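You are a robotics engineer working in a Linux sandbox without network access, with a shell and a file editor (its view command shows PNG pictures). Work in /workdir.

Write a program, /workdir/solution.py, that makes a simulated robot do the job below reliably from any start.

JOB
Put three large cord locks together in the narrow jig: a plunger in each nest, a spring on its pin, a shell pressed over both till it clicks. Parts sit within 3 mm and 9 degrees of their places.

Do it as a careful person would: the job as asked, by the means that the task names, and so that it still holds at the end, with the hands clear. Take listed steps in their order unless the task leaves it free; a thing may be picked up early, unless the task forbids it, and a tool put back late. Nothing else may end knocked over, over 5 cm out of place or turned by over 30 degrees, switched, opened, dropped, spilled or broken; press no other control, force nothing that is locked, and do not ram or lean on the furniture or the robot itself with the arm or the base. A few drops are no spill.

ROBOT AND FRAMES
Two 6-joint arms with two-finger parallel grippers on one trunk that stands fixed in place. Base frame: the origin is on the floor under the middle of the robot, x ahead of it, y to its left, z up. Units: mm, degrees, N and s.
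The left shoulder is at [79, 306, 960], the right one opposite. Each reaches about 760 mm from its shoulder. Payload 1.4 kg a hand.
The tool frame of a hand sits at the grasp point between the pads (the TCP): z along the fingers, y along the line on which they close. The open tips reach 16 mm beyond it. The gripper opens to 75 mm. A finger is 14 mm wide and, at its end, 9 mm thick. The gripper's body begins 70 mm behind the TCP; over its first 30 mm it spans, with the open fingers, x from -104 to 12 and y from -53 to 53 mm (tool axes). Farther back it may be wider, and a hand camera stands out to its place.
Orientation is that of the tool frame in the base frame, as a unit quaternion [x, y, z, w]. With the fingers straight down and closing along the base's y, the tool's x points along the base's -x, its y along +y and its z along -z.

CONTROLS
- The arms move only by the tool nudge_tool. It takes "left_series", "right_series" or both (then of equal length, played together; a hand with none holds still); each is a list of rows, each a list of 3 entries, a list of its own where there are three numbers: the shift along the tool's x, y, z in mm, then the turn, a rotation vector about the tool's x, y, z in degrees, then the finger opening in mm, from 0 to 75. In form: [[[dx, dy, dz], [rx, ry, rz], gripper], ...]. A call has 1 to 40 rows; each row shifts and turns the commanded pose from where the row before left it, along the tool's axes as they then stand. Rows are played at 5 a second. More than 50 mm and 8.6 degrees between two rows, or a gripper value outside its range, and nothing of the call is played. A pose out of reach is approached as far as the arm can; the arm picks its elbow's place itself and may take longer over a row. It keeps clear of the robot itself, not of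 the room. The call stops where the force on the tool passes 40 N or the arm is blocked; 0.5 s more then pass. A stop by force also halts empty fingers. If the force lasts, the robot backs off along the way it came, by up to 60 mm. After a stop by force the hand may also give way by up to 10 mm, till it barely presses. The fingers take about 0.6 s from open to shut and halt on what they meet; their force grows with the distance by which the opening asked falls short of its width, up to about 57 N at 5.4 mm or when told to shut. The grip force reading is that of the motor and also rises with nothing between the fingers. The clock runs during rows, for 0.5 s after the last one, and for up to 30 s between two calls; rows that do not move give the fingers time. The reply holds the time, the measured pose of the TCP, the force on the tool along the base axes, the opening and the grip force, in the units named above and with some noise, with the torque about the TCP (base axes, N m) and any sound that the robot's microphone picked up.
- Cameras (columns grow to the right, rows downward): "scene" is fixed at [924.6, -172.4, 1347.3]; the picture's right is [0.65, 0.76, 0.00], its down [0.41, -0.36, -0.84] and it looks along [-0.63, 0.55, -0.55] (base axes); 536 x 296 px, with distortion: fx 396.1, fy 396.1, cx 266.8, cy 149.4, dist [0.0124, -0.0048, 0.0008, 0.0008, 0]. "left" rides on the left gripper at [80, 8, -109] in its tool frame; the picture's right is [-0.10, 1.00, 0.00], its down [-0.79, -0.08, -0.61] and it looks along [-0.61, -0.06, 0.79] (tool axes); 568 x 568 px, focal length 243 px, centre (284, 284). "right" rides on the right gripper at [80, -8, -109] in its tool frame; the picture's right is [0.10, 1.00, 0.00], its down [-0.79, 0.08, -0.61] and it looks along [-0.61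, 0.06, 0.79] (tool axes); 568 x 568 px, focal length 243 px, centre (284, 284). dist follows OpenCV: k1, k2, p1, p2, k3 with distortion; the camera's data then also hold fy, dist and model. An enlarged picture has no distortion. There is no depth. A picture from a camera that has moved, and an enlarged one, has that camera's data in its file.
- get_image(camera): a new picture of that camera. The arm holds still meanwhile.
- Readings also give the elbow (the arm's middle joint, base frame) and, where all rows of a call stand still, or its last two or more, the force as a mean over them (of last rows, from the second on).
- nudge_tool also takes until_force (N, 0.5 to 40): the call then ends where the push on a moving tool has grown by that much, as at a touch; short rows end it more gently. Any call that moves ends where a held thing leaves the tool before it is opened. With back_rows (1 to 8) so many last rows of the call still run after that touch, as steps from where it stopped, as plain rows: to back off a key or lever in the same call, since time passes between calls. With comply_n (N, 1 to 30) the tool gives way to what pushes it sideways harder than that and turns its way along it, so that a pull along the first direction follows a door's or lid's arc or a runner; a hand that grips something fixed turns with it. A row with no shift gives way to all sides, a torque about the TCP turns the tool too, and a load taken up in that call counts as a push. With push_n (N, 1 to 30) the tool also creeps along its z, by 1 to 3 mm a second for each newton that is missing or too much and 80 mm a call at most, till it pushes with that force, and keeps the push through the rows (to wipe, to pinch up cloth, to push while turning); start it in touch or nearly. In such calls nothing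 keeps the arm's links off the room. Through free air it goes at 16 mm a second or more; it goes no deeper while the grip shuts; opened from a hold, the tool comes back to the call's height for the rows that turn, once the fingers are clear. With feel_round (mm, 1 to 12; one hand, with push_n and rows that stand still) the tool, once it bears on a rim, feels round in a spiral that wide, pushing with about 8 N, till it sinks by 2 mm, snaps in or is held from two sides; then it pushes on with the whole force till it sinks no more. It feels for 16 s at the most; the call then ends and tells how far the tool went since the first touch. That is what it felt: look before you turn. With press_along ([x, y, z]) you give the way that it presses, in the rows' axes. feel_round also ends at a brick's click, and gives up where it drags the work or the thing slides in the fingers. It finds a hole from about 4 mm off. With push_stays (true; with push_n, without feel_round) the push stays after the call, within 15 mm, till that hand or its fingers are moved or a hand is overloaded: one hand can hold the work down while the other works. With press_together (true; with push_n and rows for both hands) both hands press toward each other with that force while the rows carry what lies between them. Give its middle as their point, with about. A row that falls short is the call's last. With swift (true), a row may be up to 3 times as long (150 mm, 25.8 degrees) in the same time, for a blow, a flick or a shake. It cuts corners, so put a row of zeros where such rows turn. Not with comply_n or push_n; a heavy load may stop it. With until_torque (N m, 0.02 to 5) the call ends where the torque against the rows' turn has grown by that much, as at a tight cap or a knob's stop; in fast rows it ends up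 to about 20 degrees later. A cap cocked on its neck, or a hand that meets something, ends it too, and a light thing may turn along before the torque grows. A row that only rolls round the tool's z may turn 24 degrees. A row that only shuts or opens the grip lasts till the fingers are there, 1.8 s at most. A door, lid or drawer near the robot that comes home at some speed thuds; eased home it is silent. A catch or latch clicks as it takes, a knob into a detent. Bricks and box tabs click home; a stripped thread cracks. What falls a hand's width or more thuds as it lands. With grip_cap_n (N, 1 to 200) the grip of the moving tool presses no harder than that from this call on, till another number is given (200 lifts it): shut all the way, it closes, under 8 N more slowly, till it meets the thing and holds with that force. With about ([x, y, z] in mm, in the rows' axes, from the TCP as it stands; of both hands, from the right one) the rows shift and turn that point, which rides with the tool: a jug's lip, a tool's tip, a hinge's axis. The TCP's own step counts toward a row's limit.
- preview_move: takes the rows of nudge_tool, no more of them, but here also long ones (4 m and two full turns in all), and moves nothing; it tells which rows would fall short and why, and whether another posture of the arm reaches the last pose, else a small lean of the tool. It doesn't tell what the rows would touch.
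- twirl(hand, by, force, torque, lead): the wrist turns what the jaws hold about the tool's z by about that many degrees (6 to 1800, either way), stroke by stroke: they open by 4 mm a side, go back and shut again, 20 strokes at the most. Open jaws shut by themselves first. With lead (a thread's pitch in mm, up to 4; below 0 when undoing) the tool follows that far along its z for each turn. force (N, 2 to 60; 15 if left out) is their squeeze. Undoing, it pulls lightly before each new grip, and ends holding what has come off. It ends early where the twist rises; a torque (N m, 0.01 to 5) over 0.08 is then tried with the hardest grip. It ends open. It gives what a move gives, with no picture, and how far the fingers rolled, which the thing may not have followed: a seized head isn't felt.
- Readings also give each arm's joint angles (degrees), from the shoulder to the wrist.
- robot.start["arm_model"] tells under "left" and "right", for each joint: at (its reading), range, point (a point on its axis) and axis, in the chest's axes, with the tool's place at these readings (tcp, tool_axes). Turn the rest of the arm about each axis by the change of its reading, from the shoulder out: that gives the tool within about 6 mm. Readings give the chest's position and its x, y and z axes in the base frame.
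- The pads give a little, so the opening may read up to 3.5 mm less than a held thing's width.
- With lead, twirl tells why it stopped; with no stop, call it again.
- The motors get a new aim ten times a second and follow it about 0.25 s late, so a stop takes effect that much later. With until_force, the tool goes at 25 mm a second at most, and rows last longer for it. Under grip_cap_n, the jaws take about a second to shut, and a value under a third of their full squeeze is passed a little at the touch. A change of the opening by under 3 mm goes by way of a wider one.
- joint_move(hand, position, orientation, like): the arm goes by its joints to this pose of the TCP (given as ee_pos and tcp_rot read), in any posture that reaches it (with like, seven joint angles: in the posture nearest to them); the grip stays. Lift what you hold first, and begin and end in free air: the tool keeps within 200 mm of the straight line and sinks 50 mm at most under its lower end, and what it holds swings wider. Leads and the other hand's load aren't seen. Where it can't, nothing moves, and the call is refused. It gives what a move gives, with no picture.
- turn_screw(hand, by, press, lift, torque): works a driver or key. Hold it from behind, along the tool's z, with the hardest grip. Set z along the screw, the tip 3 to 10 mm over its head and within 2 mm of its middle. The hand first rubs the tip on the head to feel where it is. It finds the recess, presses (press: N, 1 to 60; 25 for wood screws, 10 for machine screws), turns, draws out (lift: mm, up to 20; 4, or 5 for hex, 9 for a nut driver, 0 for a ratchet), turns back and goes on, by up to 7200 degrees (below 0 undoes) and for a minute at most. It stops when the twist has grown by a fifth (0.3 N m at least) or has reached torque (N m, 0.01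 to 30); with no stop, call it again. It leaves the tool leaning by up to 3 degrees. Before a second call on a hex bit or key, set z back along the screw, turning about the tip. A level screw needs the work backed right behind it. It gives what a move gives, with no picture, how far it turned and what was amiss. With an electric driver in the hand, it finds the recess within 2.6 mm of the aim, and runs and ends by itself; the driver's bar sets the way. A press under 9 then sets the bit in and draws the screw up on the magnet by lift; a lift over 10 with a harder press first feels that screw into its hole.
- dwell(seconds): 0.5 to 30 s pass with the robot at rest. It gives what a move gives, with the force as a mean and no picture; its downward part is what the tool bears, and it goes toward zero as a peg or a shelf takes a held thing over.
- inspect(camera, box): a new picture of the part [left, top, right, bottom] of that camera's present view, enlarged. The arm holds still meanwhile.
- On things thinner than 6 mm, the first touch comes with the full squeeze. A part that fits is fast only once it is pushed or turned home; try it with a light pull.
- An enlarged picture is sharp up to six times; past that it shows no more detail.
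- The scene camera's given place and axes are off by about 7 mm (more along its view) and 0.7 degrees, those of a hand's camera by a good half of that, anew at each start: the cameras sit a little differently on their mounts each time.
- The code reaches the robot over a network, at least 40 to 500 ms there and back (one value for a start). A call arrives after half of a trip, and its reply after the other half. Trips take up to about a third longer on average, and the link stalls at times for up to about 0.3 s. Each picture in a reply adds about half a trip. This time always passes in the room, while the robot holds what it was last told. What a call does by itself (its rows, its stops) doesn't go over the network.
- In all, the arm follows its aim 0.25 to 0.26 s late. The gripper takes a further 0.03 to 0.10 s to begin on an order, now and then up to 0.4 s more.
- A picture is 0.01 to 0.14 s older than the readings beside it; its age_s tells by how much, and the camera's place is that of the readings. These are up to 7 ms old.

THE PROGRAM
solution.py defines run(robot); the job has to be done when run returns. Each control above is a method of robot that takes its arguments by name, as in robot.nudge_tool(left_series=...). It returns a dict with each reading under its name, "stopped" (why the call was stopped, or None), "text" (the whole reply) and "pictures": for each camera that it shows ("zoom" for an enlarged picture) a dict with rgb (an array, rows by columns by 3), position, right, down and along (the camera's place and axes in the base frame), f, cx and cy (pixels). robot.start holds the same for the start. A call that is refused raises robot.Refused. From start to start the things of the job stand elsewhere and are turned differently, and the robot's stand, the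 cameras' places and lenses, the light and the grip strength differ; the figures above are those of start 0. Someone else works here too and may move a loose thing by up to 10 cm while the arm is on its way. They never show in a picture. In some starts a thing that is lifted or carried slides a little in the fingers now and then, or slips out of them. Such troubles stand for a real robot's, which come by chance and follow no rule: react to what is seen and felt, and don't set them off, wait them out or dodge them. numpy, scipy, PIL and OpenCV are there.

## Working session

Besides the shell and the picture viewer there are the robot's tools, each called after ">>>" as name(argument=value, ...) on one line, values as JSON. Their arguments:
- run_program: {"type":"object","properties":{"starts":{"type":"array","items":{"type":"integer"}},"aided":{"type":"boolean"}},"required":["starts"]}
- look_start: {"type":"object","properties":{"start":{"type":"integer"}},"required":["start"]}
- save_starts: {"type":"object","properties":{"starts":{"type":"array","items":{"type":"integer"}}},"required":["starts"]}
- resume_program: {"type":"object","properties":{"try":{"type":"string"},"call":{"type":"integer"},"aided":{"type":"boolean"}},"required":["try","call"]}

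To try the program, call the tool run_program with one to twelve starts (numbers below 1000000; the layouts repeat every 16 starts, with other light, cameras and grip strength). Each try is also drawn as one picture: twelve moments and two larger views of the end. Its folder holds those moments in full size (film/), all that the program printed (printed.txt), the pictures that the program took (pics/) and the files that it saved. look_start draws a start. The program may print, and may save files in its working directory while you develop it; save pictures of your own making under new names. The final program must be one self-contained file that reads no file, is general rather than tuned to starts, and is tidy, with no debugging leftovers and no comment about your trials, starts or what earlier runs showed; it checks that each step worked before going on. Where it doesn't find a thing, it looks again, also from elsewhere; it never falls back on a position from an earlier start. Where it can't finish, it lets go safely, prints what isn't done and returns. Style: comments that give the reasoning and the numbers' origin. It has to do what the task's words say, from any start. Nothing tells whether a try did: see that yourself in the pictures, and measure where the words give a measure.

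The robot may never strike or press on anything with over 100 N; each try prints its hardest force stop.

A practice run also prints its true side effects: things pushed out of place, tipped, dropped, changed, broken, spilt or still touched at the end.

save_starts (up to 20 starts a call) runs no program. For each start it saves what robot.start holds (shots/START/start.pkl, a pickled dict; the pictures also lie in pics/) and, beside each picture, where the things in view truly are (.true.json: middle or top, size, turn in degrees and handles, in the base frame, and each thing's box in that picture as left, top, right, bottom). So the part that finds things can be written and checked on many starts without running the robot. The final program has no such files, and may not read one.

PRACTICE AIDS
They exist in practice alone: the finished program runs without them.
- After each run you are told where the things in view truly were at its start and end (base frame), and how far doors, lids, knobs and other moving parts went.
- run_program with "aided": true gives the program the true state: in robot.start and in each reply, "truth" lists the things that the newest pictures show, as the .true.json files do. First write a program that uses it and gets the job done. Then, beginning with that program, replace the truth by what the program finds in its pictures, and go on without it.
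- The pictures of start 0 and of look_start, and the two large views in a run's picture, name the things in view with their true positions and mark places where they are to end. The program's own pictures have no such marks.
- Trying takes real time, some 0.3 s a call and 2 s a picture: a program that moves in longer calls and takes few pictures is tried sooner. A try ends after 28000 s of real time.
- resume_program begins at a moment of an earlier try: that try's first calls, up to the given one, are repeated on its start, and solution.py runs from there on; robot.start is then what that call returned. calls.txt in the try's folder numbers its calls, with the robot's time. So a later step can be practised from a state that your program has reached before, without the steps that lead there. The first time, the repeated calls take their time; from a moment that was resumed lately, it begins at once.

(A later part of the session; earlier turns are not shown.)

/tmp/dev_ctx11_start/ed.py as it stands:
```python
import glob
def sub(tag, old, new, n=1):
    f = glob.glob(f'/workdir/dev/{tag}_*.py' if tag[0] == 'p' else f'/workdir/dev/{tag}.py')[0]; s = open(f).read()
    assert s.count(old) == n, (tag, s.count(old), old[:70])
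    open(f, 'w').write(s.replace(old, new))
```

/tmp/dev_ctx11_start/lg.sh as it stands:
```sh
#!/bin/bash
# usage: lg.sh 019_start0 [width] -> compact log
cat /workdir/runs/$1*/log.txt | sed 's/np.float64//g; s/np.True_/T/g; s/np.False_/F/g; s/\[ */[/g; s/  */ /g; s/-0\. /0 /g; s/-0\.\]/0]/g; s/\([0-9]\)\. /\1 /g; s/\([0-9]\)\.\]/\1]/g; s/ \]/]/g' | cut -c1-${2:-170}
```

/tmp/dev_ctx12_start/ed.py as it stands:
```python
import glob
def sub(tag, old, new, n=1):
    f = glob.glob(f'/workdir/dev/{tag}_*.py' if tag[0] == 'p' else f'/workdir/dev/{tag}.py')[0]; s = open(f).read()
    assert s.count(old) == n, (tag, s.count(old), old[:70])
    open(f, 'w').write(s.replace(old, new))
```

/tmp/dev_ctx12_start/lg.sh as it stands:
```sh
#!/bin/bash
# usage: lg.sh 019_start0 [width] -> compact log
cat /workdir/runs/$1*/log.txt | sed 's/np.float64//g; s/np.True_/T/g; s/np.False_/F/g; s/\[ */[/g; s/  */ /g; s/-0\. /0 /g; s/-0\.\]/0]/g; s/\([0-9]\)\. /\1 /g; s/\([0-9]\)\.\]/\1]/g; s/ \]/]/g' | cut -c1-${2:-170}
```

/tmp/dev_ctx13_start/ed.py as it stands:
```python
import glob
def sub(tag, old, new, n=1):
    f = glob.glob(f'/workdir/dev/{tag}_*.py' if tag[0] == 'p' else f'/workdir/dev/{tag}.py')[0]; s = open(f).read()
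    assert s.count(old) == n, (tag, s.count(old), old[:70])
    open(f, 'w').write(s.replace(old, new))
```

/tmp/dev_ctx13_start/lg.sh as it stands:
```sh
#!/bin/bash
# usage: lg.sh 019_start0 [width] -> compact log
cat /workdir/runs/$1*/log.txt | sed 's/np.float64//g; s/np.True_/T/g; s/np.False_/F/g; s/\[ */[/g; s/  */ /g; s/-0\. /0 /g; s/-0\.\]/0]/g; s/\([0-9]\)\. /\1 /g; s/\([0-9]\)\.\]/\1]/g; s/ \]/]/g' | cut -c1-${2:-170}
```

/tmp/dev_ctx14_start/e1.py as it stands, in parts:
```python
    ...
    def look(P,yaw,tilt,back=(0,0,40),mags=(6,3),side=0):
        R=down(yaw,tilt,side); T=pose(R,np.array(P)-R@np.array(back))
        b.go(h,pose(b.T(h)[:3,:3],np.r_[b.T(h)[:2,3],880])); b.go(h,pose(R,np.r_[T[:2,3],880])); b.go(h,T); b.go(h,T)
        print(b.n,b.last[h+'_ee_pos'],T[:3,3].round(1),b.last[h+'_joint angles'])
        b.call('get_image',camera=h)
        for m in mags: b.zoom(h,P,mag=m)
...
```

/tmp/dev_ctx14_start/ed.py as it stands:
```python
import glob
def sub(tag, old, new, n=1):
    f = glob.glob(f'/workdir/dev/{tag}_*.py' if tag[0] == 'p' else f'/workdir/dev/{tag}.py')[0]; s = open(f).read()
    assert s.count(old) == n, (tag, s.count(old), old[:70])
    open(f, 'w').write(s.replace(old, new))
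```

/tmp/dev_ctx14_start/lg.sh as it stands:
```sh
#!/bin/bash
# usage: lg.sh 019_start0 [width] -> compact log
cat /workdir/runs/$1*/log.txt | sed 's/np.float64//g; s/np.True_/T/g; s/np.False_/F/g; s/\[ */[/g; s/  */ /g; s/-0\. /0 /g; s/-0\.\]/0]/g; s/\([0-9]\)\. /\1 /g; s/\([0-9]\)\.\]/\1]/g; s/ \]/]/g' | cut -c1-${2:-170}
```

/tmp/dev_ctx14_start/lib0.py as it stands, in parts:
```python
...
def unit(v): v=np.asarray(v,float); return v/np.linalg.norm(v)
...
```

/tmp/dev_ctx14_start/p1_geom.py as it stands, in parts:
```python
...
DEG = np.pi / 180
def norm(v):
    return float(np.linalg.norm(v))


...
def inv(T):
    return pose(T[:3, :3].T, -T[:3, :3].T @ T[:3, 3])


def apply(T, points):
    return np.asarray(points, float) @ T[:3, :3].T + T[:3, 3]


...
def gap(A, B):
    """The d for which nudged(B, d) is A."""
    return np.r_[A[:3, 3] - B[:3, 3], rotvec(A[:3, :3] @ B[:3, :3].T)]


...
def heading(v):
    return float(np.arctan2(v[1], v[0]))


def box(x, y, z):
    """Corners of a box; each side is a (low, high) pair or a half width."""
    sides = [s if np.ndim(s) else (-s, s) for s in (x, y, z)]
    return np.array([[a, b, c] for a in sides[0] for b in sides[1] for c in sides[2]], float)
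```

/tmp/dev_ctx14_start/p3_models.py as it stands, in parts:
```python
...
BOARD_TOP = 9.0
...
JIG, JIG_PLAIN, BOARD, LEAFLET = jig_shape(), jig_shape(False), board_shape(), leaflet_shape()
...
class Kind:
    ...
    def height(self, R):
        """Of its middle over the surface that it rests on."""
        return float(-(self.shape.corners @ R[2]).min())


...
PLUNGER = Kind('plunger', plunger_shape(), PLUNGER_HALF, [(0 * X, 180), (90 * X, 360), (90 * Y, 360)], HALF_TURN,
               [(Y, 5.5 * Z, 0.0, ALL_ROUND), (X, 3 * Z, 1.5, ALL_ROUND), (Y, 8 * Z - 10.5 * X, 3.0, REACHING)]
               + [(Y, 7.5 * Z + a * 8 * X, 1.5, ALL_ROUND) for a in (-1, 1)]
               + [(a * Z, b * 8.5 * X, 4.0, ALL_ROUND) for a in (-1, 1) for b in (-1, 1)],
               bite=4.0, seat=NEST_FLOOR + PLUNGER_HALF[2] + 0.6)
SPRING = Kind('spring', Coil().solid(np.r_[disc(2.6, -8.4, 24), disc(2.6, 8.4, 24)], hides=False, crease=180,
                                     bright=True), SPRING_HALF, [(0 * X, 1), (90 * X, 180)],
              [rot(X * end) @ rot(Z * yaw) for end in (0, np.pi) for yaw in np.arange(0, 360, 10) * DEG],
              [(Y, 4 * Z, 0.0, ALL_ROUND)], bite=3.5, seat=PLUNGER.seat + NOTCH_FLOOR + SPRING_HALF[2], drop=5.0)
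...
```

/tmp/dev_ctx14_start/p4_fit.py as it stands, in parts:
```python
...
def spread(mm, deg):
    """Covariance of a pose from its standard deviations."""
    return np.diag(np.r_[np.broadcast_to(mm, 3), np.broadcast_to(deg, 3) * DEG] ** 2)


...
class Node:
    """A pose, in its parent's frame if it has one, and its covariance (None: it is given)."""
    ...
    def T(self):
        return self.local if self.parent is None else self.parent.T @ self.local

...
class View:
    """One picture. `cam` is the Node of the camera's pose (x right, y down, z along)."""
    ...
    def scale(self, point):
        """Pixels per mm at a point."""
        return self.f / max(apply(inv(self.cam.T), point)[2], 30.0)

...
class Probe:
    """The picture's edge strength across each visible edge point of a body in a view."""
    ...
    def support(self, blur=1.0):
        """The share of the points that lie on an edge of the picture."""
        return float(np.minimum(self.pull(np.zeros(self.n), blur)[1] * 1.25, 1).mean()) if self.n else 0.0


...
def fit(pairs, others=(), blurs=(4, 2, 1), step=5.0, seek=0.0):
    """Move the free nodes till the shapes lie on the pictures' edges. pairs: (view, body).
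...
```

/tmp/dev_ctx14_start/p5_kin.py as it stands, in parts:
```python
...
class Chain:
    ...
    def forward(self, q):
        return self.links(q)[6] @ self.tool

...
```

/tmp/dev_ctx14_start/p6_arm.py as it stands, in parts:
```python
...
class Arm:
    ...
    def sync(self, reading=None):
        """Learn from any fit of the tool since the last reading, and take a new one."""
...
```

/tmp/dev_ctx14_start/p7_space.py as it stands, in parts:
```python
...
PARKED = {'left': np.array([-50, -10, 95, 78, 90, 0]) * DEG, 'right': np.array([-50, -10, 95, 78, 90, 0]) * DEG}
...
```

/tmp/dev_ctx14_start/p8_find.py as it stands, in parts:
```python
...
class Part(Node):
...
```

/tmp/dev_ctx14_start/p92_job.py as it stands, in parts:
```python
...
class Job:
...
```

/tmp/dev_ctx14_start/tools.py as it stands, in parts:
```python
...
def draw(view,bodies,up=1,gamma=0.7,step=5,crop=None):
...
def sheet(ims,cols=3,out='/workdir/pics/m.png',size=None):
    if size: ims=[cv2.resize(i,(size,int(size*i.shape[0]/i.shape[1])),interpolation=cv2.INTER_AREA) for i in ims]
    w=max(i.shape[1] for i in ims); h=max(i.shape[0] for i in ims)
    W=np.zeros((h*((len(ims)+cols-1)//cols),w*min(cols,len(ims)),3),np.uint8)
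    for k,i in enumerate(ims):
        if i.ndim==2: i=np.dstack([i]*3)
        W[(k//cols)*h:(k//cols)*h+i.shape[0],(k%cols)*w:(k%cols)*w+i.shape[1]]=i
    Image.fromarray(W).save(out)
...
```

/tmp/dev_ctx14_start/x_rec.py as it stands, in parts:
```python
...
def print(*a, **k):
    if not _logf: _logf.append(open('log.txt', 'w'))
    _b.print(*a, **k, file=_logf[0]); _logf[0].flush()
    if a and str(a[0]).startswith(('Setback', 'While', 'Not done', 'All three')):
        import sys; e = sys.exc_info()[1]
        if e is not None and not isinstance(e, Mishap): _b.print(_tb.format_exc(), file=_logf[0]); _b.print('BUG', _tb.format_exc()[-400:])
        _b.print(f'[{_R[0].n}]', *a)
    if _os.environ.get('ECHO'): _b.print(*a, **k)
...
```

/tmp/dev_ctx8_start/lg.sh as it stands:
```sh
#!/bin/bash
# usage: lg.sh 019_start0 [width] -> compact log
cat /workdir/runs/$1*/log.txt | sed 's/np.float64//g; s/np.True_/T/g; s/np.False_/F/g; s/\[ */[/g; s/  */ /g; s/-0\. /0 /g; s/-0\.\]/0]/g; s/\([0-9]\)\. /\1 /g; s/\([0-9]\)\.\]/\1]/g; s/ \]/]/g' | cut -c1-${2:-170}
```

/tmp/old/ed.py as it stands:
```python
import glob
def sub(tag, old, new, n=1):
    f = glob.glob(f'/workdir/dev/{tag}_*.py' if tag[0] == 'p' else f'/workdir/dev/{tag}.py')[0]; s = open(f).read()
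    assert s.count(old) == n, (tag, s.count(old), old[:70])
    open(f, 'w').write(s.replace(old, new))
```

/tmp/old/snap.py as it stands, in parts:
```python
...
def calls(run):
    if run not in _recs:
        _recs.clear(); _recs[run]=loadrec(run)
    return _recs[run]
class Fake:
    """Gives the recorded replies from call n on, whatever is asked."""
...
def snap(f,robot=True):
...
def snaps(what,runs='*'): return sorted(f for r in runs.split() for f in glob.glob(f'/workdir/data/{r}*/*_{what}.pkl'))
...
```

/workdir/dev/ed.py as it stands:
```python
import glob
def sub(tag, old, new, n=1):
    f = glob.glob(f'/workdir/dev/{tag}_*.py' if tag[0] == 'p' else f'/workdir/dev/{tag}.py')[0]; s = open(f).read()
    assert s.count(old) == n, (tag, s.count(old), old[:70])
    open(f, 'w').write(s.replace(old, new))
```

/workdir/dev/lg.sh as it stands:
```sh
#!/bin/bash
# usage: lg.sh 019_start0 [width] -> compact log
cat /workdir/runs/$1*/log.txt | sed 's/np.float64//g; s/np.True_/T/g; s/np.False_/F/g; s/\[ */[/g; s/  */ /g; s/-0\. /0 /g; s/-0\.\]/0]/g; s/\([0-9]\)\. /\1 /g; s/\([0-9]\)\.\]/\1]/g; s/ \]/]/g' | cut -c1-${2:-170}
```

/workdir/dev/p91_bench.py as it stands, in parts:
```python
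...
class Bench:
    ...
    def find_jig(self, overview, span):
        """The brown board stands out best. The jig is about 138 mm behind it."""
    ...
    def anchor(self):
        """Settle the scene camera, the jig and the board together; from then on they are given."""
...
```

```bash
cd /workdir/dev; export OMP_NUM_THREADS=1; (timeout 900 python dump.py 036_start39 455 > /tmp/d39.txt 2>&1 &); cat tools.py | head -60; grep -n "def loadrec" -A12 tools.py x_rec.py; sed -n 1,60p p8_find.py
```

```text
import json,glob,pickle,os,sys
from PIL import Image
def loadpic(run,n,cam=None):
    if isinstance(run,str) and run.startswith('shots'): f=f'/workdir/{run}/pics/000_{cam}.png'
    else: f=sorted(glob.glob(f'/workdir/runs/{run}*/pics/{n:03d}_{cam or "*"}.png'))[0]
    p=json.load(open(f[:-4]+'.json')); p['rgb']=np.array(Image.open(f).convert('RGB')); return p
def draw(view,bodies,up=1,gamma=0.7,step=5,crop=None):
    im=(255*(view.rgb/255.)**gamma).astype(np.uint8); im=cv2.resize(im,None,fx=up,fy=up,interpolation=cv2.INTER_CUBIC)
    for b in bodies:
        p=b.shape.probe(view,b,bodies,4,step)
        if not p.n: continue
        s=p.pull(np.zeros(p.n),1.0)[1]
        for (u,v),k in zip(p.uv,s):
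            cv2.circle(im,(int(round(((u+.5)*up-.5)*8)),int(round(((v+.5)*up-.5)*8))),6,(255,255,0) if k>.5 else (255,0,0),-1,cv2.LINE_AA,3)
    if crop is not None: im=im[crop[1]*up:crop[3]*up,crop[0]*up:crop[2]*up]
    return im
def sheet(ims,cols=3,out='/workdir/pics/m.png',size=None):
    if size: ims=[cv2.resize(i,(size,int(size*i.shape[0]/i.shape[1])),interpolation=cv2.INTER_AREA) for i in ims]
    w=max(i.shape[1] for i in ims); h=max(i.shape[0] for i in ims)
    W=np.zeros((h*((len(ims)+cols-1)//cols),w*min(cols,len(ims)),3),np.uint8)
    for k,i in enumerate(ims):
        if i.ndim==2: i=np.dstack([i]*3)
        W[(k//cols)*h:(k//cols)*h+i.shape[0],(k%cols)*w:(k%cols)*w+i.shape[1]]=i
    Image.fromarray(W).save(out)
np.set_printoptions(precision=2,suppress=True,linewidth=170)
from scipy.spatial import cKDTree
def calib(pairs,P,free,blurs=(4,3,2,1.5,1,1),others=(),sig=2.0,verbose=True):
    """bodies have .make(P)->Shape"""
    bodies=list({id(b):b for b in [b for _,b in pairs]+list(others)}.values())
    nodes=list({id(n):n for v,b in pairs for n in (v.cam,b) if n.info is not None}.values())
    slot={id(n):slice(6*k,6*k+6) for k,n in enumerate(nodes)}; N=6*len(nodes); size=N+len(free); P0=dict(P)
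    for blur in blurs:
        makers={b.make for b in bodies}
        base={m:m(P) for m in makers}
        for b in bodies: b.shape=base[b.make]
        eps=0.05
        pert={m:[m(dict(P,**{k:P[k]+eps})) for k in free] for m in makers}
        probes=[p for p in (Probe(v,b,bodies,2.5*blur+2,4) for v,b in pairs) if p.n]
        H0,g0,rows=np.zeros((size,size)),np.zeros(size),[]
        for n in nodes: H0[slot[id(n)],slot[id(n)]]=n.info; g0[slot[id(n)]]=n.info@gap(n.prior,n.T)
        for k,name in enumerate(free): H0[N+k,N+k]=1/sig**2; g0[N+k]=(P0[name]-P[name])/sig**2
        for p in probes:
            J=np.zeros((p.n,size))
            for n,part in((p.body,p.by_body),(p.view.cam,p.by_cam)):
                if n.info is not None: J[:,slot[id(n)]]=part
            bi=inv(p.body.T); eye=apply(bi,p.view.cam.T[:3,3]); loc=apply(bi,p.points); pl=p.by_body[:,:3]@p.body.T[:3,:3]
            for k,s in enumerate(pert[p.body.make]):
                if s.edges.shape==p.body.shape.edges.shape and np.allclose(s.edges,p.body.shape.edges): continue
                a,b,n0,n1=s.edges.transpose(1,0,2); sight=unit(eye-(a+b)/2); f0,f1=(n0*sight).sum(1),(n1*sight).sum(1)
                seen=(f0*f1<0)|(s.sharp&(np.minimum(f0,f1)>0.1)); a=a[seen]; d=b[seen]-a
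                t=np.clip(((loc[:,None]-a)*d).sum(2)/(d*d).sum(1),0,1); q=a+t[...,None]*d-loc[:,None]
                dist=np.linalg.norm(q,axis=2); j=dist.argmin(1); q=q[np.arange(p.n),j]
                J[:,N+k]=np.where(dist.min(1)<1.5,np.clip((q*pl).sum(1)/eps,-3*np.linalg.norm(pl,axis=1),3*np.linalg.norm(pl,axis=1)),0)
            rows.append(J)
        d=np.zeros(size)
        for _ in range(8):
            H,g=H0.copy(),g0.copy()
            for p,J in zip(probes,rows):
                t,s=p.pull(J@d,blur); JW=J.T*(s/max(2.,blur)**2); H+=JW@J; g+=JW@t
            d=np.linalg.solve(H,g)
tools.py:75:def loadrec(run):
tools.py-76-    L=[]
tools.py-77-    for fn in sorted(glob.glob(glob.glob(f'/workdir/runs/{run}*/rec.pkl')[0]+'*'),key=lambda s:(len(s),s)):
tools.py-78-        f=open(fn,'rb')
tools.py-79-        while f.peek(1): L.append(pickle.load(f))
tools.py-80-    return L[0],L[1:]
tools.py-81-def plot(series,title='',w=520,h=380,lines=False):
tools.py-82-    im=np.full((h,w,3),255,np.uint8); xs=np.concatenate([s[0] for s in series]); ys=np.concatenate([s[1] for s in series])
tools.py-83-    x0,x1,y0,y1=xs.min(),xs.max()+1e-9,ys.min(),ys.max()+1e-9
tools.py-84-    P=lambda x,y:(int(45+(x-x0)/(x1-x0)*(w-60)),int(h-25-(y-y0)/(y1-y0)*(h-50)))
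tools.py-85-    def ticks(a,b):
tools.py-86-        s=10**np.floor(np.log10((b-a)/4)); s*=[k for k in(1,2,5,10) if (b-a)/(s*k)<9][0]; return np.arange(np.ceil(a/s),b/s)*s
tools.py-87-    for t in ticks(x0,x1): cv2.line(im,P(t,y0),P(t,y1),(220,220,220)); cv2.putText(im,f'{t:.3g}',(P(t,y0)[0]-10,h-8),0,.38,(0,0,0))
# ----------------------------------------------------------------------------
# Finding the board and the jig.
# ----------------------------------------------------------------------------
def slab_guesses(view, inner, outer, z, half, count):
    """Poses on the table of a rectangle, z high, that has the colour `inner` with `outer` round it."""
    cell, reach = 5.0, 130
    steps = np.arange(-reach, reach + 1) * cell
    guesses, scores = [], []
    size = (2 * np.round(np.array(half) / cell) + 1).astype(int)
    for yaw in np.arange(0, 180, 4) * DEG:
        # Squares round the middle of the arms' common reach, along the rectangle's own axes.
        points = apply(pose(rot(Z * yaw), [450, 0, z]), grid(steps, steps, [0.0])).reshape(len(steps), -1, 3)
        uv = view.project(points)
        a, b = (view.sample(m, uv) * view.inside(uv) for m in (inner, outer))
        within, around = ([cv2.boxFilter(m, -1, tuple(int(n) for n in s[::-1]), normalize=False) for m in (a, b)]
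                          for s in (size, size + 6))
        rim = np.prod(size + 6) - np.prod(size)
        score = within[0] / np.prod(size) + (0.5 * (around[1] - within[1]) - (around[0] - within[0])) / rim
        for i, j in zip(*np.nonzero((score == cv2.dilate(score, np.ones((9, 9)))) & (score > 0.3))):
            guesses.append([*points[i, j, :2], yaw / DEG * 2])
            scores.append(score[i, j])
    if not guesses:
        return []
    guesses = np.array(guesses)
    return [pose(rot(Z * guesses[k, 2] / 2 * DEG), [*guesses[k, :2], 0])
            for k in peaks(guesses, np.array(scores), 30, count)]


def slide_fit(view, body, span, span_deg, others=()):
    """Search round a body's pose on its level with the camera held still, then fit it. Returns its support."""
    view, start, cov = view.frozen(), body.T, spread([20, 20, 0.01], [0.01, 0.01, 10])
    # Over more than about 35 mm the body's looks change too much for one search.
    count, results = int(span / 36) + 1, [(0.0, start)]
    for x, y in grid(*[(2 * np.arange(count) + 1 - count) * span / count] * 2):
        body.reset(shift(x, y, 0) @ start, cov)
        probe, first, reach = Probe(view, body, others, 2, 3.0), body.T, 1.15 * span / count
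        if probe.n < max(0.25 * probe.whole, 20):
            continue
        centre = first[:3, 3]
        step = max(1.5 / view.scale(centre), reach / 12)
        moves = grid(*[np.arange(-reach, reach + 0.1, step)] * 2, np.linspace(-span_deg, span_deg, 13) * DEG)
        R = Rotation.from_rotvec(moves[:, 2:] * Z).as_matrix().transpose(0, 2, 1)
        pick = np.linspace(0, probe.n - 1, 120).astype(int)
        scores = view.match((probe.points[pick] - centre) @ R + centre + (moves * [1, 1, 0])[:, None],
                            probe.directions[pick] @ R, max(1, round(0.7 * step * view.scale(centre))))
        for k in peaks(moves * [1, 1, 100], scores, 2.5 * step, 3):
            body.reset(nudged(first, np.r_[moves[k, :2], 0, 0, 0, moves[k, 2]]), cov)
            results.append((mean_support(fit([(view, body)], others, (2.5, 1.5, 1), 4.0)), body.T))
    support, T = max(results, key=lambda r: r[0])
    body.reset(T, cov)
    return support


# ----------------------------------------------------------------------------
# Finding the parts.
# ----------------------------------------------------------------------------
class Part(Node):
    def __init__(self, kind, T, cov, parent=None):
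        super().__init__(T, kind.shape, cov, parent)
        self.kind = kind
```

```bash
cd /workdir/dev; export OMP_NUM_THREADS=1; cat > v14.py <<'E'
from snap import *
run=sys.argv[1]
R=Fake(run,0); job=Job(R); B=job.bench
R.n=0
L=R.L
print([(i+1,n,k.get('camera')) for i,(n,k,r) in enumerate(L[:12])])
i=[i for i,(n,k,r) in enumerate(L[:12]) if k.get('camera')=='scene']
R.n=i[0]
for a in B.arms: a.sync(a.chain.forward(PARKED[a.hand]))
print(B.find_jig(B.scene.look(),30))
n0=R.n
B.anchor()
print('jig',B.jig.T[:3,3],heading(B.jig.T[:3,0])/DEG,'board',apply(inv(B.jig.T),B.board.T[:3,3]),heading(B.board.T[:3,0])/DEG,'cam',gap(B.scene.node.T,B.scene.whole.read)*[1,1,1,57.3,57.3,57.3],B.scene.node.T[:3,3])
R.n=n0
views = [B.scene.look(T[:3, 3], 70) for T in (B.jig.T, B.board.T)]
print([[round(Probe(v,b,B.things,4).support(),2) for b in (B.jig,B.board)] for v in views],views[0].scale(B.jig.T[:3,3]))
sheet([draw(views[0],[B.jig,B.board],3,0.7,4)],1)
E
python v14.py 036_start39
```

```text
[(1, 'nudge_tool', None), (2, 'inspect', 'left'), (3, 'nudge_tool', None), (4, 'nudge_tool', None), (5, 'inspect', 'right'), (6, 'nudge_tool', None), (7, 'get_image', 'scene'), (8, 'inspect', 'scene'), (9, 'inspect', 'scene'), (10, 'inspect', 'scene'), (11, 'get_image', 'scene'), (12, 'get_image', 'scene')]
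True
jig [564.21 -69.16 740.  ] -90.33647682740428 board [  -3.39 -139.86   -0.  ] -90.3604359244074 cam [-1.76  2.09 -0.3  -0.22 -0.17 -0.01] [  -5.96  604.99 1124.9 ]
[[0.93, 0.97], [0.96, 0.98]] 2.0517145836942445
```

View /workdir/pics/m.png

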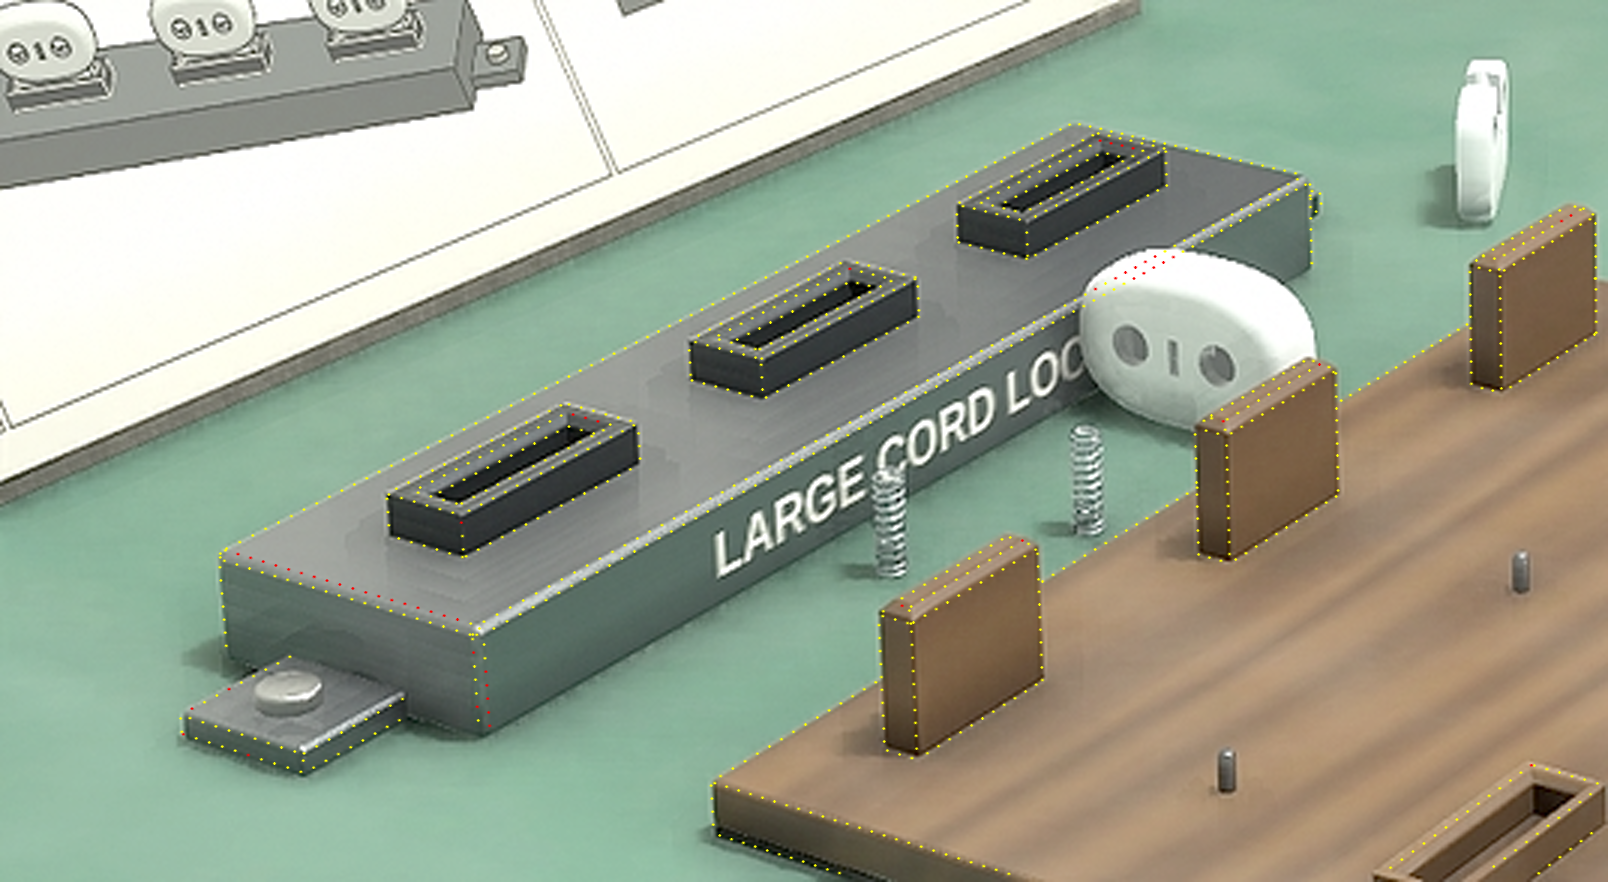

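```bash
cd /workdir/dev; export OMP_NUM_THREADS=1; cat > v15.py <<'E'
from snap import *
for run in sys.argv[1:]:
    fs=snaps('confirm',run)
    job0,_,_=snap(fs[0]); B0=job0.bench; L=calls(run)[1]
    jig=Node(B0.jig.T,JIG); board=Node(B0.board.T,BOARD,spread([5,5,3],[0.01,0.01,2]))
    cam=Node(B0.scene.node.T,cov=spread(8,0.8))
    parts=[Part(p.kind,p.T,spread([5,5,3],[0.3 if p.kind is PLUNGER else 2]*2+[5])) for p in B0.parts if p.kind is not SPRING and p.doubt<1]
    f=snaps('note',run)[0]; j,(view,_),_=snap(f); view.cam=cam; view.blockers=[b for b in view.blockers]
    pairs=[(view,b) for b in (jig,board,*parts)]
    first=[p.T for p in parts]; cnt=collections.Counter(); taken=set()
    for f in fs[:9]:
        n=int(f.split('/')[-1][:4]); job,(part,),_=snap(f); arm=job.arm; B=job.bench
        if norm(B.board.T[:3,3]-B0.board.T[:3,3])>4: break
        nm,k,r=L[n-1]
        if nm!='get_image' or k['camera']!=arm.hand: continue
        v=View(r['pictures'][arm.hand],Node(arm.camera.node.T,cov=spread(8,2)),arm.camera.blockers+[p for p in B.parts if p.nest is not None])
        vs=[v]
        nm,k,r=L[n+2]
        assert k['camera']==arm.hand
        vs.append(View(r['pictures']['zoom'],v.cam,v.blockers))
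        for v in vs:
            for i,b in enumerate((jig,board,*parts)):
                if i>=2 and (i in taken or not any(norm(q.T[:3,3]-first[i-2][:3,3])<2.5 for q in B.parts)): continue
                if Probe(v,b,[jig,board,*parts],2,3.).n>25: pairs.append((v,b)); cnt[i]+=1
        taken|={i+2 for i,T in enumerate(first) if norm(T[:3,3]-part.T[:3,3])<5}
    pr=fit(pairs,blurs=(4,3,2,1.5,1,1),step=4)
    pairs=[pa for pa,p in zip(pairs,pr) if p.support()>0.65]
    pr=fit(pairs,blurs=(2,1.5,1,1),step=4)
    Ji=inv(jig.T)
    print(run,len(pairs),'board',apply(Ji,board.T[:3,3]).round(2),'was',apply(Ji,B0.board.T[:3,3]).round(1),'cam',(gap(cam.T,B0.scene.node.T)*[1,1,1,57.3,57.3,57.3]).round(1))
    print('   ',*[f'{p.kind.name[:2]}{"b" if T[2,3]-p.kind.height(T[:3,:3])>745 else ""} {p.T[2,3]-p.kind.height(p.T[:3,:3])-(749 if T[2,3]-p.kind.height(T[:3,:3])>745 else 740):.2f}±{p.cov[2,2]**.5:.1f} |' for p,T in zip(parts,first)],flush=True)
E
cat /tmp/d39.txt; timeout 560 python v15.py 027_start6 028_start20 028_start22 029_start37 029_start44 035_start41 036_start39
```

```text
Traceback (most recent call last):
  File "/workdir/dev/v15.py", line 4, in <module>
    job0,_,_=snap(fs[0]); B0=job0.bench; L=calls(run)[1]
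             ~~~~^^^^^^^
  File "/workdir/dev/snap.py", line 22, in snap
    run=f.split('/')[-2]; n=int(f.split('/')[-1][:4]); R=Fake(run,n) if robot else None
                                                         ~~~~^^^^^^^
  File "/workdir/dev/snap.py", line 10, in __init__
    def __init__(s,run,n): s.start,s.L=calls(run); s.n=n
                                       ~~~~~^^^^^
  File "/workdir/dev/snap.py", line 6, in calls
    _recs.clear(); _recs[run]=loadrec(run)
                              ~~~~~~~^^^^^
  File "/workdir/dev/tools.py", line 77, in loadrec
    for fn in sorted(glob.glob(glob.glob(f'/workdir/runs/{run}*/rec.pkl')[0]+'*'),key=lambda s:(len(s),s)):
                               ~~~~~~~~~~~~~~~~~~~~~~~~~~~~~~~~~~~~~~~~~~^^^
IndexError: list index out of range
```

```bash
cd /workdir; ls runs/*/rec.pkl; ls runs/027_start6 runs/028_start20; ls data; df -h /workdir | tail -1; du -sh runs data
```

```text
runs/007_start0/rec.pkl
runs/008_start0/rec.pkl
runs/008_start32/rec.pkl
runs/009_start0/rec.pkl
runs/010_start0/rec.pkl
runs/011_start1/rec.pkl
runs/011_start7/rec.pkl
runs/012_start0/rec.pkl
runs/012_start10/rec.pkl
runs/012_start11/rec.pkl
runs/012_start12/rec.pkl
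runs/012_start13/rec.pkl
runs/012_start2/rec.pkl
runs/012_start3/rec.pkl
runs/012_start4/rec.pkl
runs/012_start5/rec.pkl
runs/012_start6/rec.pkl
runs/012_start8/rec.pkl
runs/012_start9/rec.pkl
runs/013_start14/rec.pkl
runs/013_start15/rec.pkl
runs/016_start0/rec.pkl
runs/016_start1/rec.pkl
runs/018_start19/rec.pkl
runs/018_start3/rec.pkl
runs/019_start1/rec.pkl
runs/023_start8/rec.pkl
runs/024_start8/rec.pkl
runs/025_start24/rec.pkl
runs/025_start8/rec.pkl
runs/028_start20/rec.pkl
runs/028_start22/rec.pkl
runs/029_start37/rec.pkl
runs/029_start44/rec.pkl
runs/030_start0/rec.pkl
runs/030_start1/rec.pkl
runs/031_start0/rec.pkl
runs/031_start16/rec.pkl
runs/032_start0/rec.pkl
runs/032_start16/rec.pkl
runs/033_start0/rec.pkl
runs/033_start16/rec.pkl
runs/034_start53/rec.pkl
runs/034_start60/rec.pkl
runs/035_start41/rec.pkl
runs/035_start43/rec.pkl
runs/036_start39/rec.pkl
runs/036_start42/rec.pkl
runs/027_start6:
calls.txt
film.png
log.txt
n0025.jpg
n0049.jpg
n0122.jpg
n0145.jpg
printed.txt
solution.py
w0033.jpg
w0055.jpg
w0058.jpg
w0061.jpg
w0065.jpg
w0068.jpg
w0072.jpg
w0077.jpg
w0080.jpg
w0086.jpg
w0089.jpg
w0092.jpg
w0096.jpg
w0106.jpg
w0129.jpg
w0151.jpg
w0156.jpg
w0159.jpg
w0163.jpg
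w0167.jpg
w0170.jpg
w0174.jpg
w0177.jpg
w0180.jpg
w0184.jpg
w0188.jpg
w0191.jpg
w0194.jpg
w0198.jpg
w0204.jpg
w0208.jpg
w0213.jpg
w0216.jpg
w0220.jpg
w0224.jpg
w0228.jpg
w0231.jpg
w0238.jpg
w0244.jpg
w0249.jpg
w0252.jpg
w0256.jpg
w0260.jpg
w0263.jpg
w0267.jpg
w0271.jpg
w0275.jpg
w0278.jpg
w0285.jpg
w0291.jpg
w0296.jpg
w0300.jpg
w0303.jpg
w0307.jpg
w0311.jpg
w0314.jpg
w0318.jpg
w0321.jpg
w0324.jpg
w0329.jpg
w0333.jpg
w0338.jpg
w0341.jpg
w0345.jpg
w0350.jpg
w0353.jpg
w0360.jpg
w0366.jpg
w0369.jpg
w0372.jpg
w0376.jpg
w0379.jpg
w0383.jpg
w0386.jpg
w0390.jpg
w0393.jpg
w0397.jpg
w0400.jpg
w0408.jpg
w0411.jpg
w0415.jpg
w0418.jpg
w0422.jpg
w0425.jpg
w0428.jpg
w0432.jpg
w0435.jpg
w0438.jpg
w0442.jpg
w0445.jpg

runs/028_start20:
calls.txt
film
film.png
log.txt
n0025.jpg
n0164.jpg
n0302.jpg
n0727.jpg
pics
printed.txt
rec.pkl
rec.pkl.1
rec.pkl.10
rec.pkl.2
rec.pkl.3
rec.pkl.4
rec.pkl.5
rec.pkl.6
rec.pkl.7
rec.pkl.8
rec.pkl.9
solution.py
w0033.jpg
w0036.jpg
w0039.jpg
w0042.jpg
w0046.jpg
w0050.jpg
w0053.jpg
w0057.jpg
w0063.jpg
w0066.jpg
w0070.jpg
w0076.jpg
w0081.jpg
w0084.jpg
w0088.jpg
w0092.jpg
w0095.jpg
w0098.jpg
w0101.jpg
w0105.jpg
w0114.jpg
w0118.jpg
w0121.jpg
w0125.jpg
w0129.jpg
w0170.jpg
w0177.jpg
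w0181.jpg
w0184.jpg
w0188.jpg
w0192.jpg
w0195.jpg
w0198.jpg
w0201.jpg
w0205.jpg
w0211.jpg
w0214.jpg
w0217.jpg
w0221.jpg
w0225.jpg
w0228.jpg
w0234.jpg
w0237.jpg
w0240.jpg
w0243.jpg
w0250.jpg
w0259.jpg
w0262.jpg
w0265.jpg
w0268.jpg
w0272.jpg
w0276.jpg
w0279.jpg
w0286.jpg
w0308.jpg
w0312.jpg
w0316.jpg
w0319.jpg
w0323.jpg
w0327.jpg
w0331.jpg
w0336.jpg
w0339.jpg
w0343.jpg
w0350.jpg
w0353.jpg
w0356.jpg
w0359.jpg
w0363.jpg
w0367.jpg
w0372.jpg
w0378.jpg
w0381.jpg
w0385.jpg
w0389.jpg
w0395.jpg
w0398.jpg
w0402.jpg
w0409.jpg
w0412.jpg
w0415.jpg
w0419.jpg
w0422.jpg
w0426.jpg
w0430.jpg
w0433.jpg
w0440.jpg
w0444.jpg
w0447.jpg
w0450.jpg
w0454.jpg
w0458.jpg
w0462.jpg
w0468.jpg
w0471.jpg
w0474.jpg
w0477.jpg
w0484.jpg
w0490.jpg
w0493.jpg
w0496.jpg
w0500.jpg
w0504.jpg
w0509.jpg
w0512.jpg
w0522.jpg
w0525.jpg
w0529.jpg
w0535.jpg
w0538.jpg
w0542.jpg
w0545.jpg
w0549.jpg
w0552.jpg
w0555.jpg
w0559.jpg
w0564.jpg
w0568.jpg
w0571.jpg
w0575.jpg
w0582.jpg
w0587.jpg
w0590.jpg
w0595.jpg
w0598.jpg
w0603.jpg
w0606.jpg
w0611.jpg
w0614.jpg
w0618.jpg
w0621.jpg
w0624.jpg
w0628.jpg
w0631.jpg
w0634.jpg
w0637.jpg
w0642.jpg
w0645.jpg
w0649.jpg
w0654.jpg
w0661.jpg
w0668.jpg
w0674.jpg
w0677.jpg
w0680.jpg
w0684.jpg
w0689.jpg
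w0692.jpg
w0696.jpg
w0699.jpg
w0702.jpg
w0705.jpg
w0712.jpg
027_start6
028_start20
028_start22
029_start37
029_start44
035_start41
036_start39
/dev/vda        252G  7.7G   74G  10% /
5.5G	runs
347M	data
```

```bash
cd /workdir/dev; export OMP_NUM_THREADS=1; timeout 560 python v15.py 028_start20 028_start22 029_start37 029_start44 035_start41 036_start39 2>&1 | tail -20;  cat /tmp/d39.txt
```

```text
028_start20 57 board [   0.26 -137.98   -0.9 ] was [   1.9 -139.1   -0. ] cam [-2.   5.   5.  -0.5  0.1 -0.3]
    sh -0.27±0.1 | sh -0.72±0.1 | sh -1.95±0.1 | pl -0.76±0.1 | pl -0.22±0.1 | pl -0.15±2.4 |
028_start22 54 board [   0.1  -137.95   -1.32] was [   1.  -138.7    0. ] cam [-0.9  1.2 -0.3 -0.  -0.  -0.1]
    shb -1.44±0.1 | pl -0.69±0.1 | sh -1.78±0.1 | sh -1.30±0.1 | plb -0.92±0.1 | pl -0.90±0.3 |
029_start37 53 board [  14.3  -111.31   -1.09] was [  15.7 -112.4   -0. ] cam [-2.6  2.8  4.3 -0.3  0.  -0.2]
    sh -0.59±0.3 | sh -0.72±0.3 | pl 0.04±0.2 | pl -0.15±0.2 | sh -0.85±0.2 | plb -0.61±0.1 |
029_start44 51 board [  -0.16 -138.39   -0.68] was [  -0.7 -138.9    0. ] cam [ 4.4 -4.9  0.4  0.2  0.3  0. ]
    sh -0.02±0.2 | sh -0.93±0.1 | sh 0.09±0.2 | pl 0.51±0.2 | pl 0.46±0.2 | pl -0.01±0.3 |
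035_start41 30 board [  -0.03 -137.93   -1.94] was [   0.6 -139.     0. ] cam [-1.3 -1.7 -4.8  0.3 -0.1 -0. ]
    sh -2.16±0.3 | sh -1.36±0.3 | sh -1.81±0.1 | pl -1.92±0.3 | pl -0.41±2.5 | pl -1.82±0.3 |
036_start39 22 board [   0.5  -136.9    -2.07] was [  -3.4 -139.9   -0. ] cam [ 0.9 -3.1 -1.2 -0.   0.1  0.1]
    sh -1.84±1.0 | pl -1.37±1.1 | sh -1.59±0.1 | pl -0.07±1.7 | pl -1.52±0.3 | sh -1.20±1.6 |
```

```bash
cd /workdir/dev; export OMP_NUM_THREADS=1; grep -n "16\.8\|23\.65\|22\.1\|31\.4\|BOARD_TOP\|NEST_FLOOR\|NEST_RIM\|TABLE" p[0-9]*_*.py | grep -v "^p3" | cut -c1-170; cat > /tmp/ed2.py <<'E'
from ed import sub
sub('p3','68.5, 16.8, 23.65,','68.5, 17.8, 24.65,')
sub('p3','BOARD_TOP = 9.0','BOARD_TOP = 8.65')
sub('p3','12.05, (0, 3.0)','12.05, (0, 4.0)')
sub('p3','(15.8, 3.41), 22.1','(15.8, 3.41), 23.1')
sub('p3','2.9, 31.4), (1.2, 2.0, 1.2, 16.5), (18.8, -43.7, 5.8, 15.0))','2.9, 31.05), (1.2, 2.0, 1.2, 16.15), (18.8, -43.7, 5.8, 14.65))')
sub('p3','box(110, 64, (1.0, BOARD_TOP))','box(110, 64, (0.65, BOARD_TOP))')
sub('p91','(-12, 12), (0, 6))','(-12, 12), (0, 7))')
E
cat > v14.py <<'E'
from snap import *
TRUE={5:(14.3,-111.3),8:(14.1,-124),10:(-7.8,-118.1),11:(16,-143)}
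for run in sys.argv[1:]:
    R=Fake(run,0); job=Job(R); B=job.bench; L=R.L
    R.n=[i for i,(n,k,r) in enumerate(L[:12]) if k.get('camera')=='scene'][0]
    for a in B.arms: a.sync(a.chain.forward(PARKED[a.hand]))
    assert B.find_jig(B.scene.look(),30)
    B.anchor(); k=int(run.split('start')[1])%16
    print(run,'L',k,'board err',(apply(inv(B.jig.T),B.board.T[:3,3])[:2]-TRUE.get(k,(0,-138))).round(1),'view',unit(inv(B.jig.T)[:3,:3]@(B.jig.T[:3,3]-B.scene.node.T[:3,3])).round(1),'cam',(gap(B.scene.node.T,B.scene.whole.read)*[1,1,1,57.3,57.3,57.3]).round(1),flush=True)
E
PYTHONPATH=. python /tmp/ed2.py; cat /tmp/d39.txt; timeout 500 python v14.py 028_start20 028_start22 029_start37 029_start44 030_start0 030_start1 033_start16 034_start53 034_start60 035_start41 035_start43 036_start39 036_start42
```

```text
p6_arm.py:89:        turn_only[:3], frame[:3, 3:] = 0, -skew(T[:3, 3] - [500, 0, TABLE])
p7_space.py:126:    for z in TABLE + np.array([45, 60, 80, 105, 140, 190, 250]):
p7_space.py:129:        for stops in [[]] + ([drawn_in[:1], drawn_in[1:], drawn_in] if z > TABLE + 100 else []):
p8_find.py:175:    scale = view.scale(view.on_level(view.size / 2, TABLE))
p8_find.py:181:        spots = view.on_level(pixels, TABLE + 1)
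p8_find.py:196:            spot, others = view.on_level(pixel, TABLE + 12), [*furniture, *known, *found]
p91_bench.py:63:        for guess in slab_guesses(overview, brown, green, TABLE + BOARD_TOP, (110, 64), 3):
p91_bench.py:64:            view, found = self.scene.look(guess[:3, 3] + TABLE * Z, 140 + span), []
p91_bench.py:66:                board = Node(shift(0, 0, TABLE) @ guess @ pose(turn), BOARD)
p91_bench.py:133:        for thing, half, top in ((self.board, (110, 64), BOARD_TOP), (self.jig, (105, 26), NEST_FLOOR)):
p91_bench.py:135:            found += [TABLE + top] * bool(beyond < margin)
p91_bench.py:137:        return found + [TABLE] * (not covered)
p91_bench.py:142:                & (outside(leaflet_prism(self.leaflet.T, 8), points * [1, 1, 0] + TABLE * Z) > 0))
p91_bench.py:148:        slabs = [prism(B, (-110, 110), (-64, 64), (0, BOARD_TOP)), prism(J, (-105.7, 105.7), (-26.2, 26.2), (0, NEST_FLOOR))]
p91_bench.py:150:        floors += [prism(J @ shift((n - 1) * NEST_PITCH, 0, 0), *np.outer(NEST_HALF, (-1, 1)), (0, NEST_RIM))
p92_job.py:339:        self.arm.slide(-Z * (lowest(part.T, part.shape) - TABLE - 0.3))
p92_job.py:354:        while arm.load < TOUCH and lowest(arm.tool.T, finger_shape(arm.width)) > TABLE + 4:
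p92_job.py:378:        arm.rise(max(TABLE + 60 - lowest(arm.tool.T, finger_shape(arm.width)), 0) + 15 * (part is not None))
028_start20 L 4 board err [ 1.  -0.1] view [-0.6  0.5 -0.7] cam [-0.2 -4.4  0.6  0.8 -0.2  0.1]
028_start22 L 6 board err [0.2 0. ] view [-0.5  0.4 -0.7] cam [-0.1  1.   1.8 -0.3  0.  -0. ]
029_start37 L 5 board err [ 0.3 -0.1] view [-0.6  0.5 -0.6] cam [ 0.9 -3.   1.7  0.4  0.3 -0. ]
029_start44 L 12 board err [-0.  -0.4] view [ 0.5  0.3 -0.8] cam [ 2.4 -2.8 -2.2  0.5  0.5  0.1]
030_start0 L 0 board err [0.9 0.1] view [-0.5  0.6 -0.6] cam [-0.7  1.7 -4.4 -0.3  0.2 -0.1]
030_start1 L 1 board err [ 0.6 -0.2] view [-0.5  0.5 -0.7] cam [ 0.6  5.5 -7.3 -0.8  0.3 -0.1]
033_start16 L 0 board err [ 0.7 -0.1] view [-0.4  0.5 -0.7] cam [ 1.3 -0.8  1.2  0.1  0.2 -0. ]
034_start53 L 5 board err [-0.5 -0.1] view [-0.3  0.5 -0.8] cam [ 1.6  2.2  1.4 -0.5  0.5 -0.1]
034_start60 L 12 board err [-0.3 -0.1] view [-0.6  0.3 -0.7] cam [ 1.  -1.9  4.   0.3  0.5 -0.2]
035_start41 L 9 board err [ 0.  -0.4] view [-0.4  0.4 -0.8] cam [ 2.1 -1.3 11.2 -0.1  0.7 -0.2]
035_start43 L 11 board err [-0.1 -0.3] view [-0.4  0.4 -0.8] cam [ 2.6 -2.3 14.5  0.2  0.2  0. ]
036_start39 L 7 board err [-1.2  0.1] view [ 0.7  0.6 -0.4] cam [-1.6  2.  -0.9 -0.3 -0.2 -0. ]
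036_start42 L 10 board err [-0.2  0.9] view [-0.6  0.4 -0.7] cam [-1.4  4.8  9.6 -1.4 -0.4 -0. ]
```

```bash
cd /workdir/dev; ./lg.sh 036_start42 150 | sed -n '/target t=881/,$p' | grep -v "^ fix\|spring?"
```

```text
 target t=881 final True [-68.3 -0.2 38.4] up [0 0 1] tilt 29 cpu 0
 obs 481 jigo77 brdo70 fngs81 pls99 plo- shs73 sho99 m-1.0-0.6
 obs 485 jigo75 brdo66 fngs88 pls99 plo100 shs89 sho97 m-1.0-0.4
 at 27.4 miss [-0.9 -0.9 0.5 -0.6 0.2 -0.1] side -0.9 F2 n2 
 obs 488 jigo77 brdo64 fngs89 pls99 plo100 shs93 sho98 m-1.0-0.5
 at 27.4 miss [0.3 -0.9 -0.1 -1.1 -0.2 -0.2] side -0.9 F1 n1 
 obs 491 jigo76 brdo64 fngs87 pls100 plo96 shs64 sho85 m-1.2-0.4
 at 27.4 miss [1.2 -1.4 -0.2 0.8 0 -0.3] side -1.4 F1 n1 
 obs 496 jigo74 brdo66 fngs88 pls100 plo- shs94 sho99 m-1.1-0.4
 at 27.4 miss [1.3 -0.9 0.4 -1.1 -0.2 -0.2] side -1.0 F2 n3 
 obs 500 jigo77 brdo65 fngs89 pls100 plo- shs92 sho99 m-1.1-0.3
 at 27.4 miss [1.2 -0.7 0.8 -0.6 0.2 -0.5] side -0.8 F1 n2 
 obs 503 jigo78 brdo64 fngs85 pls100 plo100 shs83 sho99 m-1.1-0.4
 at 27.4 miss [0 -1.3 0.6 -1 0 -0.1] side -1.3 F1 n1 
 obs 508 jigo77 brdo65 fngs85 pls100 plo- shs68 sho98 m-1.1-0.5
 at 27.4 miss [0.6 -0.7 -1.6 -0.1 0.4 -0.2] side -0.7 F2 n3 
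 obs 511 jigo78 brdo59 fngs86 shs87 sho99 m-1.2-0.6
 at 19.0 miss [1.6 2.1 4.7 0.8 -0.4 -0.1] side 2.0 F3 n1 
 BLOCKED
 obs 515 jigo77 brdo60 fngs87 pls100 plo- shs82 sho99 m-1.2-0.3
 at 27.4 miss [0.5 -0.8 -1.6 0.6 0 -0.3] side -0.8 F2 n1 
 obs 518 jigo78 brdo64 fngs87 pls100 plo- shs78 sho99 m-1.2-0.2
 at 27.4 miss [0.5 -0.6 -0.1 0.5 0.3 -0.3] side -0.6 F2 n1 
 obs 522 jigo76 brdo59 fngs89 pls100 plo97 shs87 sho96 m-1.3-0.4
 at 27.4 miss [0.2 -1.7 -1.1 1 0.1 -1] side -1.7 F0 n2 
 obs 527 jigo72 brdo64 fngs88 pls100 plo95 shs79 sho98 m-1.3-0.0
 at 27.4 miss [1.4 -1.9 0 -0.5 0.5 -0.7] side -1.9 F2 n3 
 obs 531 jigo78 brdo65 fngs88 pls100 plo100 shs73 sho99 m-1.3-0.2
 at 27.4 miss [0.6 -0.5 -0.5 -0.4 0.4 0] side -0.5 F1 n2 
 obs 534 jigo76 brdo57 fngs85 shs77 sho99 m-1.3-0.4
 at 19.0 miss [2.5 2.1 5 0.3 -0.5 0.1] side 2.0 F4 n1 
 BLOCKED
 obs 538 jigo76 brdo66 fngs89 pls100 plo- shs80 sho98 m-1.3-0.3
 at 27.4 miss [-0.1 -1.1 -0.9 -0.5 -0.3 0.1] side -1.1 F2 n1 
 obs 543 jigo76 brdo67 fngs85 pls99 plo- shs84 sho99 m-1.3-0.2
 at 27.4 miss [0.4 -1.1 -0.1 -0.6 0.1 0] side -1.1 F2 n3 
 obs 546 jigo77 brdo61 fngs87 pls100 plo- shs87 sho99 m-1.4-0.2
 at 27.4 miss [1.2 -1.4 0.3 -0.6 -0.1 0] side -1.4 F1 n1 
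 obs 550 jigo76 brdo68 fngs87 pls100 plo- shs86 sho99 m-1.4-0.3
 at 27.4 miss [-0.4 -0.7 -0.3 -0.6 -0.3 -0.2] side -0.7 F2 n2 
 obs 554 jigo75 brdo63 fngs87 pls100 plo- shs75 sho98 m-1.4-0.2
 at 27.4 miss [0.4 -1.2 -0.9 -0.7 0 -0.3] side -1.3 F1 n2 
 obs 557 jigo76 brdo64 fngs83 pls100 plo- shs86 sho99 m-1.4-0.1
 at 27.4 miss [-0.1 -0.6 -0.4 -0.7 0.2 -0.4] side -0.6 F1 n1 
 obs 560 jigo76 brdo56 fngs82 shs83 sho99 m-1.4-0.2
 at 19.0 miss [1 -0.6 -0.9 -0.6 0.2 -0.4] side -0.7 F1 n1 
 obs 563 jigo73 brdo60 fngs90 shs80 sho86 m-1.4-0.6
 at 11.5 miss [2.1 -0.5 -0.5 -0.6 1.5 -0.2] side -0.6 F1 n1 
 obs 566 jigo73 brdo56 fngs98 shs83 sho94 | sh [-0.2 0 0.3] [2 -0.1 1] m-1.5-0.5
 at 4.0 miss [2.3 -0.4 -0.1 -0.3 1.5 0] side -0.5 F2 n1 
 slide 567 [0 0 -2.5] [-7 6.9 3.4] None
 bear 568 10 [2.5 -5.8 10.6] None
 bear 569 16 [-1.3 -1.5 14.7] None
 bear 570 22 [-3.9 -0.3 17.6] None
 bear 571 0 [-7.5 5.7 3.4] None
 grip 572 48.0 48.4 
 obs 575 jigo71 brdo73 fngs88 m-1.5+0.2
 seek shell 1.0 [0.4 0.3 -3 0.1 0.6 -0.7] cpu 0.9
 obs 575 jigo72 brdo72 fngs88 shs98 sho100 m-1.5+0.3
 examine 575 0 [('shell', F, False, '[0.4 0.2 1]'), ('plunger', True, False, '[0.1 -0.2 -0.2]'), ('spring', True, False, '[0.2 -0.2 0]')]
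FETCH shell 0 t=1075 call 575
 grasp right cost 13.2 (seat 9.4) [-68.1 0.2 39.4] axis [-1 0 0] tilt 36 rough False stroke None cpu 0
 obs 582 jigo82 brdo- fngs97 shs99 sho73 m1.2+0.1
 at 26.4 miss [1.7 2.2 0 -0.8 0.4 0.6] side 2.0 F-0 n1 
 obs 585 jigo82 brdo- fngs96 shs97 sho74 m1.2-0.1
 at 26.4 miss [1.1 0.2 1.3 0.6 -0.2 0.6] side 0.2 F0 n1 
 obs 588 jigo85 brdo92 fngs88 shs- sho74 m1.2+0.1
 at 0.0 miss [-0.1 -0.3 -0.3 0.6 0 0.5] side -0.3 F2 n1 
 grip 589 0 40.1 
 slide 590 [0 0 0] [-0.3 0.4 1.6] None
 bear 591 10 [-7.5 -5.2 9.3] snap
 bear 592 0 [-2.5 -1.6 1.3] None
 grip 593 49.1 49.0 
 obs 596 jigo87 brdo- fngs95 m1.3+0.6
 seek shell 0.79 [0.5 0.1 -4.1 0.1 0 -0.6] cpu 1.2
 obs 596 jigo88 brdo- fngs95 shs99 sho77 m1.2+0.5
 examine 596 0 [('shell', True, True, '[0.5 0.1 0]'), ('plunger', True, False, '[0.1 -0.2 -0.2]'), ('spring', True, False, '[0.2 -0.2 0]')]
review t=1122
 note 612 cpu 10 unsure set()
All three cord locks are put together.
END 613 1146.2
```

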